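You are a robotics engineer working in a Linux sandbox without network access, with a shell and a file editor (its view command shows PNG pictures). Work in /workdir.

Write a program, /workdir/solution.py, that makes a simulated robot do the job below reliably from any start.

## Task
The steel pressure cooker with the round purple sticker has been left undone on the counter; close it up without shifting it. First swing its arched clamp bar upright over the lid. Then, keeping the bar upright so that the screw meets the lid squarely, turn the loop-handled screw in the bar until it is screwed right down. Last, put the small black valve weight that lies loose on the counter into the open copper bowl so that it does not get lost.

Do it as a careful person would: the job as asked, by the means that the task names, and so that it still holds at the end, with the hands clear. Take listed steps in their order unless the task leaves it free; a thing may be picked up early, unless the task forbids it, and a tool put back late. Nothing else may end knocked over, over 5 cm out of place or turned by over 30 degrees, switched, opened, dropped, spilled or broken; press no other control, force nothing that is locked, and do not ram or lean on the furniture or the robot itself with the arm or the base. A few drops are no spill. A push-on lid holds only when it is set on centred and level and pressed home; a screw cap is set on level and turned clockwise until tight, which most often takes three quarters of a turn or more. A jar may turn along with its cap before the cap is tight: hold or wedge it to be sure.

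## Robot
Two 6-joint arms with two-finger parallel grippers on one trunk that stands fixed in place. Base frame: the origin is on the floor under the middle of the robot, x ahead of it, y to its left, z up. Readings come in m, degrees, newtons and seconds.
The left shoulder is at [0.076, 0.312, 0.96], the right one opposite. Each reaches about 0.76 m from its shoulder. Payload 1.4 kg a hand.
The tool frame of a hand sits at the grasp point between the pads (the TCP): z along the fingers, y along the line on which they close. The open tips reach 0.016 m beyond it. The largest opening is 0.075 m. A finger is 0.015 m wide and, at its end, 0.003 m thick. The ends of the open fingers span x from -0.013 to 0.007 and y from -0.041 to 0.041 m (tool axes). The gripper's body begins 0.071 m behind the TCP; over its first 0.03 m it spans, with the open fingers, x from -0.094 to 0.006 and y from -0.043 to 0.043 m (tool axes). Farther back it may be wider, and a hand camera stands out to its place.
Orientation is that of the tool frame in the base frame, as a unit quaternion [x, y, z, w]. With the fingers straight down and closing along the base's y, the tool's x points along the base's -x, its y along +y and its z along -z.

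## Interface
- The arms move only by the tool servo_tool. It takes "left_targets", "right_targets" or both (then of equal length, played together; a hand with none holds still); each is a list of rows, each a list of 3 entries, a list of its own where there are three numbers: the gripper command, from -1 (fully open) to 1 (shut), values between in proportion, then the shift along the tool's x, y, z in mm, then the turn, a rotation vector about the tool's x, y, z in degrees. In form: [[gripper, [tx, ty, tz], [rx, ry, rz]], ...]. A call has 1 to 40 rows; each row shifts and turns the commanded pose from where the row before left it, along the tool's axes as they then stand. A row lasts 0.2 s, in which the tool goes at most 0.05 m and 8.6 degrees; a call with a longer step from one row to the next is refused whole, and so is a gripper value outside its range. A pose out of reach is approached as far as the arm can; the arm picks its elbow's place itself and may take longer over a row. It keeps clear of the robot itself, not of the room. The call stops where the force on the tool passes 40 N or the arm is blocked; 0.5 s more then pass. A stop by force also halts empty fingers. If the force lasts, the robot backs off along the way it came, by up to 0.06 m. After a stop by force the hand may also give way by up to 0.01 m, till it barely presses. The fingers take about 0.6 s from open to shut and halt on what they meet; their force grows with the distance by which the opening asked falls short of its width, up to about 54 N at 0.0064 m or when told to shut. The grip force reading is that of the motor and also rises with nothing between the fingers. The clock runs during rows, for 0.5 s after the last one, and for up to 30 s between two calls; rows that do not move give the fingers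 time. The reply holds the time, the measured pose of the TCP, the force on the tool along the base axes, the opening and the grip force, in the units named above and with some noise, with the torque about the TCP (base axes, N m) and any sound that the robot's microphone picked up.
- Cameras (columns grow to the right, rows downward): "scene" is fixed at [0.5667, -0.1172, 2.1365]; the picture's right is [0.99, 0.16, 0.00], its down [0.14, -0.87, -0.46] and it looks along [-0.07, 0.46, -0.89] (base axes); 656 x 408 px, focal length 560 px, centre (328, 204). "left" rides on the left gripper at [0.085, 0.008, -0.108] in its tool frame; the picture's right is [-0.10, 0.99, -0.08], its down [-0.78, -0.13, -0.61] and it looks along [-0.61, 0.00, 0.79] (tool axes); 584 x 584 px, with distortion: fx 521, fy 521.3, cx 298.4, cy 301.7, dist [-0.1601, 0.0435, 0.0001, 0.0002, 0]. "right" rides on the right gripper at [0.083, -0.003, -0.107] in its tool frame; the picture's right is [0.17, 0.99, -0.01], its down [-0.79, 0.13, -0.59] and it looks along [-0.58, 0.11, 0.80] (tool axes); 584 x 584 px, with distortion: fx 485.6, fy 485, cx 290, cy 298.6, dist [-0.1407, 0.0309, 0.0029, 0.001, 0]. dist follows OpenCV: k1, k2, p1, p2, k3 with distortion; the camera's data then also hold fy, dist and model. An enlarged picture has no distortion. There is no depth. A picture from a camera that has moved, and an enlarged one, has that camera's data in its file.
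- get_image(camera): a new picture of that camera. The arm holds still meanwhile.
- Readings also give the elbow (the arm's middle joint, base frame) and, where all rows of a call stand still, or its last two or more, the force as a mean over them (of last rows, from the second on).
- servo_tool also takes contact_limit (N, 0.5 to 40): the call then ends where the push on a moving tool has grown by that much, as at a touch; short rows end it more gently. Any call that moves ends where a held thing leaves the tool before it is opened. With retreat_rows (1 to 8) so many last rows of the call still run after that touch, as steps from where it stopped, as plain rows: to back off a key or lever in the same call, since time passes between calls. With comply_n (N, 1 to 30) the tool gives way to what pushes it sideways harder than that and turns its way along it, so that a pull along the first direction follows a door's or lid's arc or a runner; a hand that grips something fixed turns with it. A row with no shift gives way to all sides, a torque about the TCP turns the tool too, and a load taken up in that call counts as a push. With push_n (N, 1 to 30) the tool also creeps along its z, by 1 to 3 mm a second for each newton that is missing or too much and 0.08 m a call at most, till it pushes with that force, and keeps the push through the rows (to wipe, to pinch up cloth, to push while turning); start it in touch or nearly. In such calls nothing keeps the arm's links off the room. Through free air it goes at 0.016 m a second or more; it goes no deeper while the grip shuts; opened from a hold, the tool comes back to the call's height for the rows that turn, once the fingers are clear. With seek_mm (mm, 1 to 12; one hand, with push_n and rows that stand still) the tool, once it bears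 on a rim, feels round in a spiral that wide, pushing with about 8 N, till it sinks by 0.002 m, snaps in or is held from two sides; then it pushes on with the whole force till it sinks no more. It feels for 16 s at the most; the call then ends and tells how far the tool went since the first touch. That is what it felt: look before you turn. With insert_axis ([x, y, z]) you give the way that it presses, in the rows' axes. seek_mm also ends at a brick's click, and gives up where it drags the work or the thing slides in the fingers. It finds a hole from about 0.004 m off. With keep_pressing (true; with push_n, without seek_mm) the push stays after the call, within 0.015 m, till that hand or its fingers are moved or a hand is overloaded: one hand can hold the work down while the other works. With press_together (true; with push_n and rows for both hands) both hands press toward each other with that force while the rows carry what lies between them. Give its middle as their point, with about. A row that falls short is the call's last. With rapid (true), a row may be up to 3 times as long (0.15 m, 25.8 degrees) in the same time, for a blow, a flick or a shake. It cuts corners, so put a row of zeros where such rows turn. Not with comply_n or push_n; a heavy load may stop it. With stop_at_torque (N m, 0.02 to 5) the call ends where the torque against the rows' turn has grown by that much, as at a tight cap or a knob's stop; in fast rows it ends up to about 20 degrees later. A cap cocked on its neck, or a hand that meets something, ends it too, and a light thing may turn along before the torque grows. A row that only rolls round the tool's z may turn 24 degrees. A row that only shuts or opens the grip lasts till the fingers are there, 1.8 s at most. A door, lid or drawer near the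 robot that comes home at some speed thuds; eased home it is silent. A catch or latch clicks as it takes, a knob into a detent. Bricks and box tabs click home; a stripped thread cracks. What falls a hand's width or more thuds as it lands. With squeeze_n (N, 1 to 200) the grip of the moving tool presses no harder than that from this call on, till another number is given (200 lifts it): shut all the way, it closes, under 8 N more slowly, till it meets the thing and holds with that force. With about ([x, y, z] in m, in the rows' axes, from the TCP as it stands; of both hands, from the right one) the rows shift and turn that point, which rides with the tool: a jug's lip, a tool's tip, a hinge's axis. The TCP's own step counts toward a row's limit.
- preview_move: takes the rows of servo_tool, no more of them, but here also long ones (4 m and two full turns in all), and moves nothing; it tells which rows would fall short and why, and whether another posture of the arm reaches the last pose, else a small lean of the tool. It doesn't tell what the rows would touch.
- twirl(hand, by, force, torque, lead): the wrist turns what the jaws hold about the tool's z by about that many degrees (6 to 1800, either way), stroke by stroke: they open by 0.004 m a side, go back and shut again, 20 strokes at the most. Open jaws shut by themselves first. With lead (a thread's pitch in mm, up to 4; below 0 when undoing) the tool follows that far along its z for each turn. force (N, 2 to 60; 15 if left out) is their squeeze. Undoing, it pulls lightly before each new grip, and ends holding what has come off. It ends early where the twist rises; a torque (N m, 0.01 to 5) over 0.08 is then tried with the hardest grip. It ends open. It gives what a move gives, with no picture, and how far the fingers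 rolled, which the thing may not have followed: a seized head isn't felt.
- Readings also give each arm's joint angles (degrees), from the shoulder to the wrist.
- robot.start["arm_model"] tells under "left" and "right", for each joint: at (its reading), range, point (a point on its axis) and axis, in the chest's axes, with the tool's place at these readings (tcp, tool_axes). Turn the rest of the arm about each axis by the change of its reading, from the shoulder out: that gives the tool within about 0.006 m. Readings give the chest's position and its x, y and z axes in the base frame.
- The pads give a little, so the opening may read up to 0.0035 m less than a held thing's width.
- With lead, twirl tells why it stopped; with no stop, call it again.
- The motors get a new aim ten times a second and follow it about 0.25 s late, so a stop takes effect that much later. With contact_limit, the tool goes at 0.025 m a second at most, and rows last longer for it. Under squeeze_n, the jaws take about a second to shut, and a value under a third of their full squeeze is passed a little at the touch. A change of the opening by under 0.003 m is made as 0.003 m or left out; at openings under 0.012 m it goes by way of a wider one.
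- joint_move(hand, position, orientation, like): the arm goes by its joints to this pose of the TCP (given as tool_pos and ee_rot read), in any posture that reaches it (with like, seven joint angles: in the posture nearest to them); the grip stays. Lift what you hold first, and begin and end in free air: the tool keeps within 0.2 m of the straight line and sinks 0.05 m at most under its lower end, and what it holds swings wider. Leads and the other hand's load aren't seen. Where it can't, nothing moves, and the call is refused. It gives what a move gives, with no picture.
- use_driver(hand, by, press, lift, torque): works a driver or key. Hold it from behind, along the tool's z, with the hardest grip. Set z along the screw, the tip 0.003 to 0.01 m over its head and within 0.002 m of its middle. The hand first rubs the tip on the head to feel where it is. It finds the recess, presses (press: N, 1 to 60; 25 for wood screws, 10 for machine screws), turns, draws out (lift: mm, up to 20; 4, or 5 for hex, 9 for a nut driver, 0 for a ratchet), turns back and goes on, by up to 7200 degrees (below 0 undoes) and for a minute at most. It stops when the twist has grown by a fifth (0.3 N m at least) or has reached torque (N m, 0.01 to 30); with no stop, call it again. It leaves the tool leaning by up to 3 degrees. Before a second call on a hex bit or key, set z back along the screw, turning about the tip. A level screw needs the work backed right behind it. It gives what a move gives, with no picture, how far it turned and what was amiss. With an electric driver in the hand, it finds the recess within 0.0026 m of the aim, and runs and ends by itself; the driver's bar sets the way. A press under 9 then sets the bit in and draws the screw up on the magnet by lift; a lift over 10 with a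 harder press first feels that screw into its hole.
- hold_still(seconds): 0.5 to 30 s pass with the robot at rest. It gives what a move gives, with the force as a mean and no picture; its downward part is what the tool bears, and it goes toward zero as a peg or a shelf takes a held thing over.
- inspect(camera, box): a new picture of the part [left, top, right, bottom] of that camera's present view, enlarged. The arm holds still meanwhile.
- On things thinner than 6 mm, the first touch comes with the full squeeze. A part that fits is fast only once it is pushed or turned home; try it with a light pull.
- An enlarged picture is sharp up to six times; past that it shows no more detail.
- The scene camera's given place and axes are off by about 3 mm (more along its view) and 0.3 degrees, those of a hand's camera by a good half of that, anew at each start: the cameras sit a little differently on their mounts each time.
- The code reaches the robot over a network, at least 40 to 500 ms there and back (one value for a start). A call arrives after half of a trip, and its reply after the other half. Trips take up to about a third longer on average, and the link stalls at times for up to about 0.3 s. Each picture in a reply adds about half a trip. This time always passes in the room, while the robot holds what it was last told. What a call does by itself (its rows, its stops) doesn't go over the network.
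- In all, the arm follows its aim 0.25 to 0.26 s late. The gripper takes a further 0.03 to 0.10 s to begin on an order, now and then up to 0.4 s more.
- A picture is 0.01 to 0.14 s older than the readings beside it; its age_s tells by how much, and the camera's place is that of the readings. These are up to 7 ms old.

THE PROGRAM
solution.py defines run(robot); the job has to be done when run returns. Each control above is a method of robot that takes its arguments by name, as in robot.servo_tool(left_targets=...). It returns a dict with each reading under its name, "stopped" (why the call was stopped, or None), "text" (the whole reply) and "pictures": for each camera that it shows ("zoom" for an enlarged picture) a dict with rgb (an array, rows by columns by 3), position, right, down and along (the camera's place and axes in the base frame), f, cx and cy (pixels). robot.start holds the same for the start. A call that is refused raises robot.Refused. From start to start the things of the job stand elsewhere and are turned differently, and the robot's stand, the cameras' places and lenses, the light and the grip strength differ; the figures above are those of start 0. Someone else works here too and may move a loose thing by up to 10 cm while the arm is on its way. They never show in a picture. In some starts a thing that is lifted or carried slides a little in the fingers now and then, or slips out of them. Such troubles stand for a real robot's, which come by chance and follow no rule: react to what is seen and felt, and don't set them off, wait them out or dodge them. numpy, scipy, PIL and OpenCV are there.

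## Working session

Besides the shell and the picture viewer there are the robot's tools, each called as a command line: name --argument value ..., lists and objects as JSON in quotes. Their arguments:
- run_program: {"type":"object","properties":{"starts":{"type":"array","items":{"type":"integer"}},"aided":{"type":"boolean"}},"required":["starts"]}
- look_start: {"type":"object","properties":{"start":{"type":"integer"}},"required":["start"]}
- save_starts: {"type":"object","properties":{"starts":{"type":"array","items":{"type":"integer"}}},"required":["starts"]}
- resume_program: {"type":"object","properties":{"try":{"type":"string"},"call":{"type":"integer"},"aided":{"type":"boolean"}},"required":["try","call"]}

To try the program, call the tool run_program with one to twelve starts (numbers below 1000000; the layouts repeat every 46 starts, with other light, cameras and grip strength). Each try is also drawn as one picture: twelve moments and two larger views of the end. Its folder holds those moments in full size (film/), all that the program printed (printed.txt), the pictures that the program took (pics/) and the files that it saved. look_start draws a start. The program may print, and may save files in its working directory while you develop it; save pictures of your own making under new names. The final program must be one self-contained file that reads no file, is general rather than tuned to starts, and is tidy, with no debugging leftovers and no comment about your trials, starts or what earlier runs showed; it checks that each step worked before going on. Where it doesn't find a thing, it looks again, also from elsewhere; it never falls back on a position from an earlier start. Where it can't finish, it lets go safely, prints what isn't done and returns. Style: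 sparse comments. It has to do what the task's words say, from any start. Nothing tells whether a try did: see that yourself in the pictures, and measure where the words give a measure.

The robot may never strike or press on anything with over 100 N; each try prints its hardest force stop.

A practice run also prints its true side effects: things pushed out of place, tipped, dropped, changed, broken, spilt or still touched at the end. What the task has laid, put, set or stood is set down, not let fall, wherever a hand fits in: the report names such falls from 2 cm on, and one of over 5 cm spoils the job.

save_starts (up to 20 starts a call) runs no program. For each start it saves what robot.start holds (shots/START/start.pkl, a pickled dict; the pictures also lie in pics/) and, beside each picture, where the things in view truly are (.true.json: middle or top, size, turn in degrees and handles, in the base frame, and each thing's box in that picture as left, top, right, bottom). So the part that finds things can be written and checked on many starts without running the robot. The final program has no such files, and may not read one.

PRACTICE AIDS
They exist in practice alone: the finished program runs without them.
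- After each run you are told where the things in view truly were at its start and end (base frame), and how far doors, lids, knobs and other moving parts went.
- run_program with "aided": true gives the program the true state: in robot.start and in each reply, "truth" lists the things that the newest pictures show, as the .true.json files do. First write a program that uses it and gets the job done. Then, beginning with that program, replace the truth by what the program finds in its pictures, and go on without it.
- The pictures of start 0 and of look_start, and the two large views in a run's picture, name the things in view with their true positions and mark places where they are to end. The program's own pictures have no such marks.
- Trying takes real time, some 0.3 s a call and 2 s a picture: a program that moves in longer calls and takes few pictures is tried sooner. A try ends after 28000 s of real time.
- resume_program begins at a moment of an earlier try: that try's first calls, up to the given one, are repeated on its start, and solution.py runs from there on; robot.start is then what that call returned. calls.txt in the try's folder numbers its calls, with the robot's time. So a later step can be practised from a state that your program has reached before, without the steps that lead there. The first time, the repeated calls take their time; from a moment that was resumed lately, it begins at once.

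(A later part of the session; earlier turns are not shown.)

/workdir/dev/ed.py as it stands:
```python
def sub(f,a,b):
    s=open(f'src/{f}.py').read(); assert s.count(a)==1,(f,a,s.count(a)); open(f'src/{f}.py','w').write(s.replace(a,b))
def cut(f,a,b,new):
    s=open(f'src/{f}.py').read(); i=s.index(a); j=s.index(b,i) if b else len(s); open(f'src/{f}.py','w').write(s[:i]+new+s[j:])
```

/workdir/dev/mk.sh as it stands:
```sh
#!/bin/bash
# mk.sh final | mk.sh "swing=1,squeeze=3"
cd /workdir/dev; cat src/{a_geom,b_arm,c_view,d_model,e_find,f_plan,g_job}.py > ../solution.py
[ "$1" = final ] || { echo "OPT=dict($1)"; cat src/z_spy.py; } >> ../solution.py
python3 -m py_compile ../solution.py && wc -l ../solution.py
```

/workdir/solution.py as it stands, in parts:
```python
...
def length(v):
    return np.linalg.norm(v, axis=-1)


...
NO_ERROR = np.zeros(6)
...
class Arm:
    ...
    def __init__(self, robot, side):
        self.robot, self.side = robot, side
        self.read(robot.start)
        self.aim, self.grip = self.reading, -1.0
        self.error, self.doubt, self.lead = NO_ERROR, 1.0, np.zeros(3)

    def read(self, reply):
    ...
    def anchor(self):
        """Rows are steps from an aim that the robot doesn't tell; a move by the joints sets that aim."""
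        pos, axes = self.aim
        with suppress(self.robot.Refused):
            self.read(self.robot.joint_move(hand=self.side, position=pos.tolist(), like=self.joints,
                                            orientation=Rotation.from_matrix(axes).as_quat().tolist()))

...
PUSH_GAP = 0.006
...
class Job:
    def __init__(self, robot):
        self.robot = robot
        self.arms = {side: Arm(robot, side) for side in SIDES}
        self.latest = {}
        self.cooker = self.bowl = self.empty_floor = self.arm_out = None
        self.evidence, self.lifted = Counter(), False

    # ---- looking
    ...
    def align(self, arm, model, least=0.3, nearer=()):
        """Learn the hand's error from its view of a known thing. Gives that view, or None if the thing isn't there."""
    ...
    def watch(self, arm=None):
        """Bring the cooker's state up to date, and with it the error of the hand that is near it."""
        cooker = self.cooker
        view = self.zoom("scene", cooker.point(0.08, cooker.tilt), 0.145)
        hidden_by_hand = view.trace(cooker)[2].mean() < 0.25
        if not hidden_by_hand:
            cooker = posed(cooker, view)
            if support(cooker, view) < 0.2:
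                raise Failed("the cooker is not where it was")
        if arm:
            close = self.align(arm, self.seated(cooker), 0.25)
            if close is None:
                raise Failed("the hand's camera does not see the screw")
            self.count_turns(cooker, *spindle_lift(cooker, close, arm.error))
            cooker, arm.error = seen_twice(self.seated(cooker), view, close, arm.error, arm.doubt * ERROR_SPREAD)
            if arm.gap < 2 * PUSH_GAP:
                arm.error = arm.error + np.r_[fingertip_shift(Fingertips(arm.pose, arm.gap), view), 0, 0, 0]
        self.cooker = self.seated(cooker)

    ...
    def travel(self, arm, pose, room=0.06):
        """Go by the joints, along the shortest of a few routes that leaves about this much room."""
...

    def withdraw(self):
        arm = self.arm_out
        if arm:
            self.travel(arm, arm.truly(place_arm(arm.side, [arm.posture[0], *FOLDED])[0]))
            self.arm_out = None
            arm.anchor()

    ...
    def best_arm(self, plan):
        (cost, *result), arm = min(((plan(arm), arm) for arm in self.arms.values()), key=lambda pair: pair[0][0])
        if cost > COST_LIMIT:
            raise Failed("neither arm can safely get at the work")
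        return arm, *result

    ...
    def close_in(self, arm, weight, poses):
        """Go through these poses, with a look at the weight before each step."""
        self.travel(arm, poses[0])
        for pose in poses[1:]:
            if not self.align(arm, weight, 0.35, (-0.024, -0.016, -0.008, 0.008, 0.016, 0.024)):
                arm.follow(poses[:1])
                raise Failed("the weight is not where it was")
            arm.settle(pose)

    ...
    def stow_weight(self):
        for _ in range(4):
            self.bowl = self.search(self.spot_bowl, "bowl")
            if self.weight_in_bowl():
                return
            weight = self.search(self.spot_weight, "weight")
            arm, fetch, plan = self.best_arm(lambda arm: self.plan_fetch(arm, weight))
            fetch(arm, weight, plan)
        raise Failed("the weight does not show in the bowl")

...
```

View /workdir/runs/028_start1005/film.png

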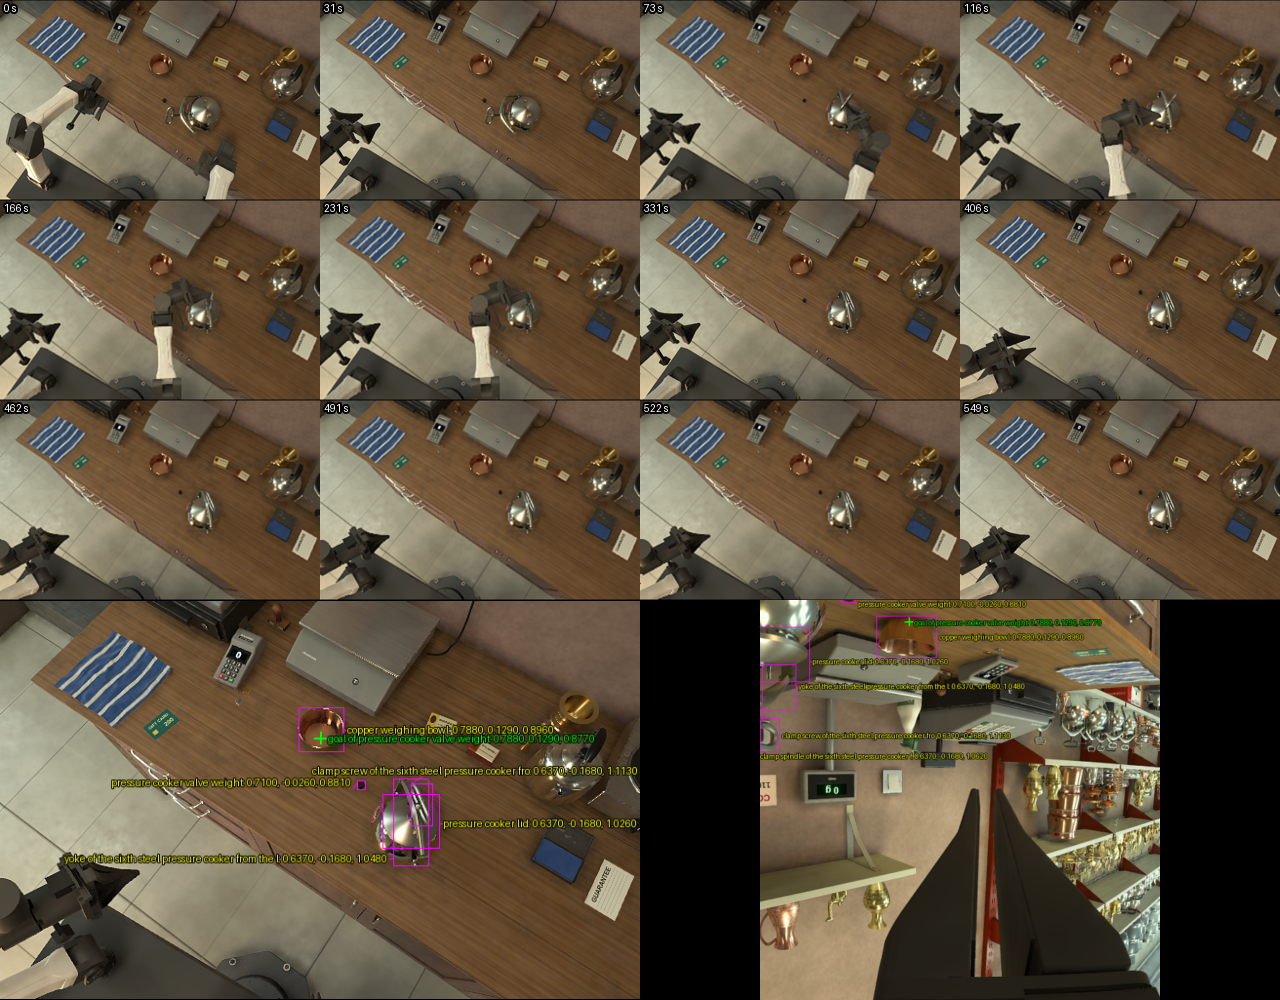

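```bash
cd /workdir; python3 - <<'E'
from PIL import Image
import numpy as np
P='runs/028_start1005/pics/'
ims=[np.array(Image.open(P+f'{n}_left.png').convert('RGB').resize((500,500))) for n in (246,261,267,278,290,326)]
Image.fromarray(np.vstack([np.hstack(ims[:3]),np.hstack(ims[3:])])).save('tmp/a.png')
E
cat runs/028_start1005/pics/278_left.json
```

```text
{"position": [0.5157, -0.028, 1.0365], "right": [-0.2026, 0.274, -0.9401], "down": [-0.1012, 0.9491, 0.2984], "along": [0.974, 0.1556, -0.1645], "f": 442.7, "cx": 281.4, "cy": 289.2, "fy": 442.5, "dist": [-0.0965, 0.0134, 0.0005, 0.0011, 0], "model": "radial", "age_s": 0.024}
```

View /workdir/tmp/a.png

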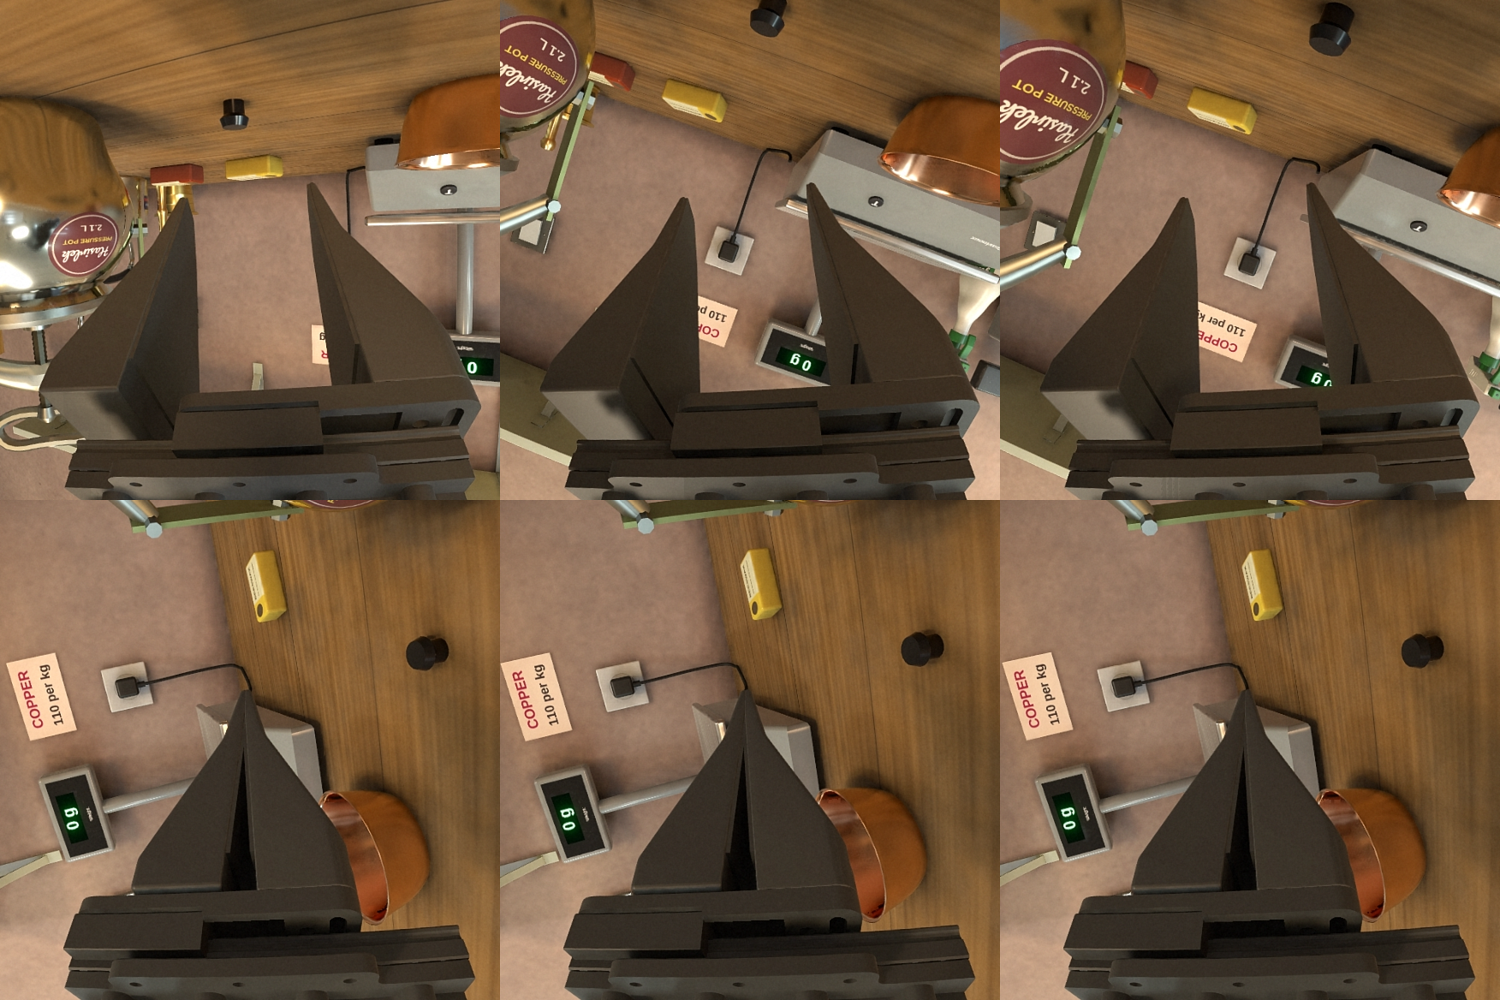

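```bash
cd /workdir/dev; ./mk.sh "attempts=3,closed=1"
```

```text
1584 ../solution.py
```

resume_program --try "028_start1005" --call 196 --aided true

```text
start 1005: the program ran to its end; ended at 521 s after 90 calls; force stops 0; side effects: none; picture: runs/029_start1005/film.png
truly, at the start (base frame, m): yoke of the sixth steel pressure cooker from the l middle [0.587, -0.105, 0.991], turned to 70.0 degrees (shut 0.0, open 70.0); clamp screw of the sixth steel pressure cooker fro middle [0.541, -0.047, 1.018], turned to 1023.1 degrees (shut 0.0, open 1080.0); pressure cooker valve weight middle [0.634, 0.025, 0.881], turned -43.0 degrees; copper weighing bowl middle [0.788, 0.129, 0.896], turned 145.0 degrees; steel pressure cooker middle [0.638, -0.169, 0.94], turned -142.0 degrees; clamp spindle of the sixth steel pressure cooker f middle [0.571, -0.085, 1.0], slid to 0.0137 (shut 0.0, open 0.016); pressure cooker lid middle [0.638, -0.169, 1.026], turned -142.0 degrees; gift card middle [0.62, 0.522, 0.872], turned -16.0 degrees; coin middle [0.779, 0.374, 0.873], turned -96.0 degrees; right stock cupboard door middle [0.476, -0.399, 0.496], turned to 0.0 degrees (shut 0.0, open 108.0); coin middle [0.818, 0.375, 0.873], turned -96.0 degrees; ink pad middle [0.794, -0.524, 0.88], turned -96.0 degrees; top left unit drawer middle [0.762, 0.517, 0.755], slid to 0.0 (shut 0.0, open 0.458)
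truly, at the end (base frame, m): yoke of the sixth steel pressure cooker from the l middle [0.637, -0.168, 1.048], turned to 0.0 degrees (shut 0.0, open 70.0); clamp screw of the sixth steel pressure cooker fro middle [0.637, -0.168, 1.113], turned to 0.0 degrees (shut 0.0, open 1080.0); pressure cooker valve weight middle [0.78, 0.11, 0.883], turned 104.0 degrees; copper weighing bowl middle [0.788, 0.13, 0.896], turned 145.0 degrees; clamp spindle of the sixth steel pressure cooker f middle [0.637, -0.168, 1.062], slid to -0.0 (shut 0.0, open 0.016); pressure cooker lid middle [0.637, -0.168, 1.026], turned -142.0 degrees
truly, parts that move: yoke of the sixth steel pressure cooker from the l turns from 0 (shut) to 70 (open) degrees: 70 at the start, -0 to 70 on the way, 0 at the end; clamp screw of the sixth steel pressure cooker fro turns from 0 (shut) to 1080 (open) degrees: 1023.1 at the start, -0 to 1023.1 on the way, 0 at the end; clamp spindle of the sixth steel pressure cooker f slides from 0 (shut) to 16 (open) mm: 13.7 at the start, 0 to 13.7 on the way, -0 at the end; right stock cupboard door turns from 0 (shut) to 108 (open) degrees: 0 at the start, 0 to 0 on the way, 0 at the end; top left unit drawer slides from 0 (shut) to 458 (open) mm: 0 at the start, 0 to 0 on the way, 0 at the end; shop scale tare button slides from 0 (shut) to 2 (open) mm: -0 at the start, -0 to -0 on the way, -0 at the end; counter kettle bail turns from 0 (shut) to 70 (open) degrees: 0 at the start, 0 to 0 on the way, 0 at the end; left stock cupboard door turns from 0 (shut) to 108 (open) degrees: 0 at the start, 0 to 0 on the way, 0 at the end
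Trouble: the weight is not between the fingers
Done: the cooker is closed and the valve weight is in the bowl.
END 0/0/0mm/0 cpu 56
```

```bash
cd /workdir/dev; cat ../runs/029_start1005/log.txt | cut -c1-150; echo; grep -h "align.*Weight" ../runs/02[0-7]*/log.txt | wc -l
```

```text
 spot_cooker 2  sup 0.61 [0.643, -0.167, 0.0, 0.966, 128.005, 0.253, 7.917, 0.002] 
raise_arms 6  
 spot_cooker 8  sup 0.60 [0.643, -0.168, 0.0, 0.966, 127.975, 0.352, 7.91, 0.003] 
 spot_bowl 10  sup 0.63 [0.797, 0.132, 0.869, 0.966, -0.01, 0.004] 
close_cooker 10  
 spot_bowl 12  sup 0.65 [0.797, 0.132, 0.869, 0.966, -0.01, 0.004] 
 weight_in_bowl 13  False
 spot_weight 15  sup 0.77 [0.641, 0.027, 0.869, 0.966, -0.054, 0.0] true [0.634, 0.025, 0.881] 0 
 plan_fetch 15  left 42 
 plan_fetch 15  right 644 
   travel 17  left [25, 36, 78, 16, 90, 0] gap 44.1 
   align 18  err [12, -2, -38] [7, 25, 4] sup 0.39 Weight 
   align 23  err [5, 4, -44] [6, 26, 4] sup 0.39 Weight 
   align 26  err [5, 4, -40] [5, 25, 3] sup 0.41 Weight 
  pick 29  left [26, 48, 62, 16, 91, 0] gap 0.0 FAILED the weight is not between the fingers
 carry 29  FAILED the weight is not between the fingers
stow_weight 29  FAILED the weight is not between the fingers
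 travel 30  left [26, -45, 110, 50, 90, 0] gap 0.0 
 spot_bowl 33  sup 0.65 [0.797, 0.132, 0.869, 0.966, -0.012, 0.005] 
 weight_in_bowl 34  False
 spot_weight 36  sup 0.82 [0.717, -0.024, 0.869, 0.966, -0.049, 0.0] true [0.71, -0.025, 0.881] 0 
 plan_fetch 36  left 51 
 plan_fetch 36  right 788 
  travel 38  left [26, 45, 75, -8, 78, -93] gap 0.0 
  align 39  err [2, 1, -1] [-17, 18, -2] sup 0.81 Weight 
  align 42  err [4, 5, -3] [-16, 17, -1] sup 0.81 Weight 
  align 44  err [3, 5, -4] [-17, 18, -1] sup 0.79 Weight 
 pull 55  left [25, 45, 93, -24, 78, -95] gap 0.0 
 travel 56  left [25, -45, 110, 49, 90, 0] gap 0.0 
 spot_bowl 59  sup 0.63 [0.797, 0.132, 0.869, 0.966, -0.01, 0.001] 
 weight_in_bowl 60  False
 spot_weight 62  sup 0.77 [0.642, 0.032, 0.869, 0.966, -0.041, 0.0] true [0.635, 0.03, 0.881] 0 
 plan_fetch 62  left 37 
 plan_fetch 62  right 644 
   travel 64  left [26, 34, 81, 14, 92, -1] gap 43.5 
   align 65  err [4, 3, 1] [-24, 13, -2] sup 0.83 Weight 
   align 68  err [3, 2, 0] [-26, 14, -2] sup 0.83 Weight 
   align 70  err [2, 1, -1] [-27, 13, -3] sup 0.71 Weight 
  pick 75  left [26, 47, 66, 16, 93, -1] gap 17.6 
   travel 76  left [14, 47, 60, 8, 93, -2] gap 17.6 
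   align 77  err [6, 2, 0] [-41, 7, -1] sup 0.72 Bowl 
   align 79  err [5, 3, -2] [-44, 6, -1] sup 0.76 Bowl 
   align 81  err [5, 2, -2] [-43, 5, -1] sup 0.71 Bowl 
  place 85  left [14, 67, 35, 10, 93, -3] gap 31.7 True
 carry 85  
 travel 86  left [14, -45, 109, 50, 91, 0] gap 31.7 
 spot_bowl 89  sup 0.62 [0.796, 0.132, 0.869, 0.966, -0.012, 0.001] 
 weight_in_bowl 90  True
stow_weight 90  

216
```

```bash
cd /workdir/dev; grep -h "align.*Weight" ../runs/02[0-9]*/log.txt | sed 's/.*sup \([0-9.]*\).*/\1/' | sort | awk '{b=int($1*20)/20; c[b]++} END{for(k in c) print k,c[k]}' | sort -n | tr '\n' ';'; echo; for f in ../runs/02[0-9]*/log.txt; do awk -v f=$f '/align.*Weight/{match($0,/sup [0-9.]+/); s=substr($0,RSTART+4,4); line=line" "$2":"s; if(s+0<0.58) low=1} /^ *(pick|pull) /{ if(low) print substr(f,9,14),line,$1,substr($0,index($0,"gap"),55); line="";low=0}' $f; done; echo; echo bowl; grep -h "align.*Bowl" ../runs/02[0-9]*/log.txt | sed 's/.*sup \([0-9.]*\).*/\1/' | sort | awk '{b=int($1*20)/20; c[b]++} END{for(k in c) print k,c[k]}' | sort -n | tr '\n' ';'; grep -n "trusted\|0.35, (-0.024" src/g_job.py
```

```text
0.05 3;0.1 4;0.15 4;0.25 1;0.35 3;0.4 2;0.5 4;0.55 3;0.6 1;0.65 18;0.7 38;0.75 77;0.8 67;
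020_start24/lo  199:0.52 202:0.44 207:0.37 pick gap 0.0 FAILED the weight is not between the fingers
020_start51/lo  445:0.78 449:0.16 pick gap 44.0 FAILED the weight is not where it was
020_start53/lo  215:0.72 218:0.19 pick gap 43.8 FAILED the weight is not where it was
020_start55/lo  199:0.74 202:0.09 pick gap 43.7 FAILED the weight is not where it was
021_start29/lo  251:0.57 254:0.53 257:0.52 pull gap 0.0 
021_start51/lo  225:0.82 228:0.29 pick gap 44.0 FAILED the weight is not where it was
021_start83/lo  235:0.75 239:0.06 pick gap 44.0 FAILED the weight is not where it was
022_start30/lo  223:0.82 226:0.11 pick gap 43.7 FAILED the weight is not where it was
022_start48/lo  196:0.84 200:0.07 pull gap 0.0 FAILED the weight is not where it was
025_start54/lo  210:0.75 213:0.13 pick gap 43.7 FAILED the weight is not where it was
026_start70/lo  204:0.80 207:0.15 pick gap 43.7 FAILED the weight is not where it was
026_start71/lo  297:0.81 300:0.16 pick gap 43.8 FAILED the weight is not where it was
026_start72/lo  219:0.78 222:0.14 pick gap 44.0 FAILED the weight is not where it was
026_start78/lo  204:0.80 207:0.14 pick gap 43.7 FAILED the weight is not where it was
027_start67/lo  32:0.55 35:0.55 37:0.54 pick gap 17.5 
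029_start1005/  18:0.39 23:0.39 26:0.41 pick gap 0.0 FAILED the weight is not between the fingers

bowl
0.15 1;0.2 1;0.25 1;0.4 1;0.45 6;0.5 20;0.55 34;0.6 39;0.65 39;0.7 22;0.75 4;304:            if not self.align(arm, weight, 0.35, (-0.024, -0.016, -0.008, 0.008, 0.016, 0.024)):
```

```bash
cd /workdir/dev; grep -n "sure_error\|lay_still" src/*.py; python3 - <<'E'
from ed import *
sub('b_arm','''        self.error, self.doubt, self.lead = NO_ERROR, 1.0, np.zeros(3)
''','''        self.error, self.sure_error, self.doubt, self.lead = NO_ERROR, NO_ERROR, 1.0, np.zeros(3)
''')
sub('g_job','''        self.cooker = self.bowl = self.empty_floor = self.arm_out = None
        self.evidence, self.lifted = Counter(), False
''','''        self.cooker = self.bowl = self.weight = self.empty_floor = self.arm_out = None
        self.evidence, self.lifted, self.lay_still = Counter(), False, False
''')
sub('g_job','''            if arm.gap < 2 * PUSH_GAP:
''','''            arm.sure_error = arm.error
            if arm.gap < 2 * PUSH_GAP:
''')
sub('g_job','''    def withdraw(self):
        arm = self.arm_out
''','''    def withdraw(self):
        """Fold up the arm that is out. Of its error, only what the cooker showed is kept: loose things may mislead."""
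        arm = self.arm_out
''')
sub('g_job','''            self.arm_out = None
            arm.anchor()
''','''            self.arm_out, arm.error = None, arm.sure_error
            arm.anchor()
''')
sub('g_job','''        self.travel(arm, poses[0])
        for pose in poses[1:]:
            if not self.align(arm, weight, 0.35, (''','''        self.travel(arm, poses[0])
        least = 0.35 if self.lay_still else 0.5
        for pose in poses[1:]:
            if not self.align(arm, weight, least, (''')
sub('g_job','''            arm, fetch, plan = self.best_arm(''','''            self.lay_still = self.weight is not None and length(weight.middle - self.weight.middle) < 0.005
            self.weight = weight
            arm, fetch, plan = self.best_arm(''')
E
./mk.sh final; awk 'length>120' ../solution.py; cd ..; cat runs/028_start1007/printed.txt; sed -n 10,75p runs/028_start1007/calls.txt | awk '{printf "%s:%s:%s ",$1,$2,substr($4,1,3)}'; echo; tail -62 runs/028_start1007/calls.txt | awk '{printf "%s:%s:%s ",$1,$2,substr($4,1,3)}'
```

```text
1503 ../solution.py
Trouble: stopped in row 5 (left hand): the held thing left the tool; the commanded pose is now the measured one
Done: the cooker is closed and the valve weight is in the bowl.
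10:29.0:ins 11:31.3:ser 12:38.9:ser 13:39.0:ins 14:40.0:get 15:42.9:ser 16:44.4:ser 17:45.1:ser 18:45.2:get 19:47.2:ser 20:47.3:get 21:49.3:ser 22:51.1:ser 23:51.2:ins 24:54.2:ser 25:54.3:ins 26:58.9:ser 27:59.0:ins 28:61.7:ser 29:62.7:ser 30:63.5:ser 31:64.7:ser 32:66.1:ser 33:67.6:ser 34:71.1:ser 35:71.9:joi 36:72.0:get 37:72.2:ins 38:74.2:get 39:75.0:ins 40:76.8:ser 41:82.8:ser 42:82.9:ins 43:84.0:get 44:86.1:ser 45:86.9:ser 46:88.3:ser 47:88.4:get 48:90.4:ser 49:90.5:get 50:92.5:ser 51:94.5:ser 52:94.6:ins 53:97.8:ser 54:97.8:ins 55:101.2:ser 56:101.3:ins 57:104.5:ser 58:104.6:ins 59:108.2:ser 60:108.3:ins 61:110.5:ser 62:110.6:ins 63:112.9:ser 64:113.0:ins 65:115.2:ser 66:116.0:ser 67:117.2:ser 68:118.7:ser 69:120.1:ser 70:120.2:ins 71:122.9:ser 72:131.2:ser 73:131.3:ins 74:132.2:get 75:134.8:ser 
186:263.1:ser 187:263.2:ins 188:264.1:get 189:266.2:ser 190:267.3:ser 191:268.7:ser 192:269.9:ser 193:271.4:ser 194:272.4:ser 195:273.4:ser 196:273.5:ins 197:274.4:get 198:276.4:ser 199:276.5:ins 200:277.6:get 201:279.5:ser 202:279.6:ins 203:280.5:get 204:282.7:ser 205:284.2:ser 206:285.2:ser 207:286.0:ser 208:286.8:ser 209:286.9:ins 210:287.9:get 211:292.9:ser 212:293.7:joi 213:293.8:get 214:294.6:ins 215:294.8:ins 216:294.9:get 217:295.6:ins 218:301.6:ser 219:308.5:ser 220:308.6:get 221:311.1:ser 222:311.9:ser 223:312.0:get 224:313.9:ser 225:314.0:get 226:315.9:ser 227:318.1:ser 228:319.7:ser 229:323.8:ser 230:323.9:get 231:328.3:ser 232:328.4:get 233:330.6:ser 234:330.7:get 235:333.5:ser 236:334.5:ser 237:335.3:ser 238:336.1:ser 239:337.3:ser 240:338.4:ser 241:340.6:ser 242:345.7:ser 243:346.5:joi 244:346.6:get 245:347.7:ins 246:347.9:ins 247:348.1:ins 
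```

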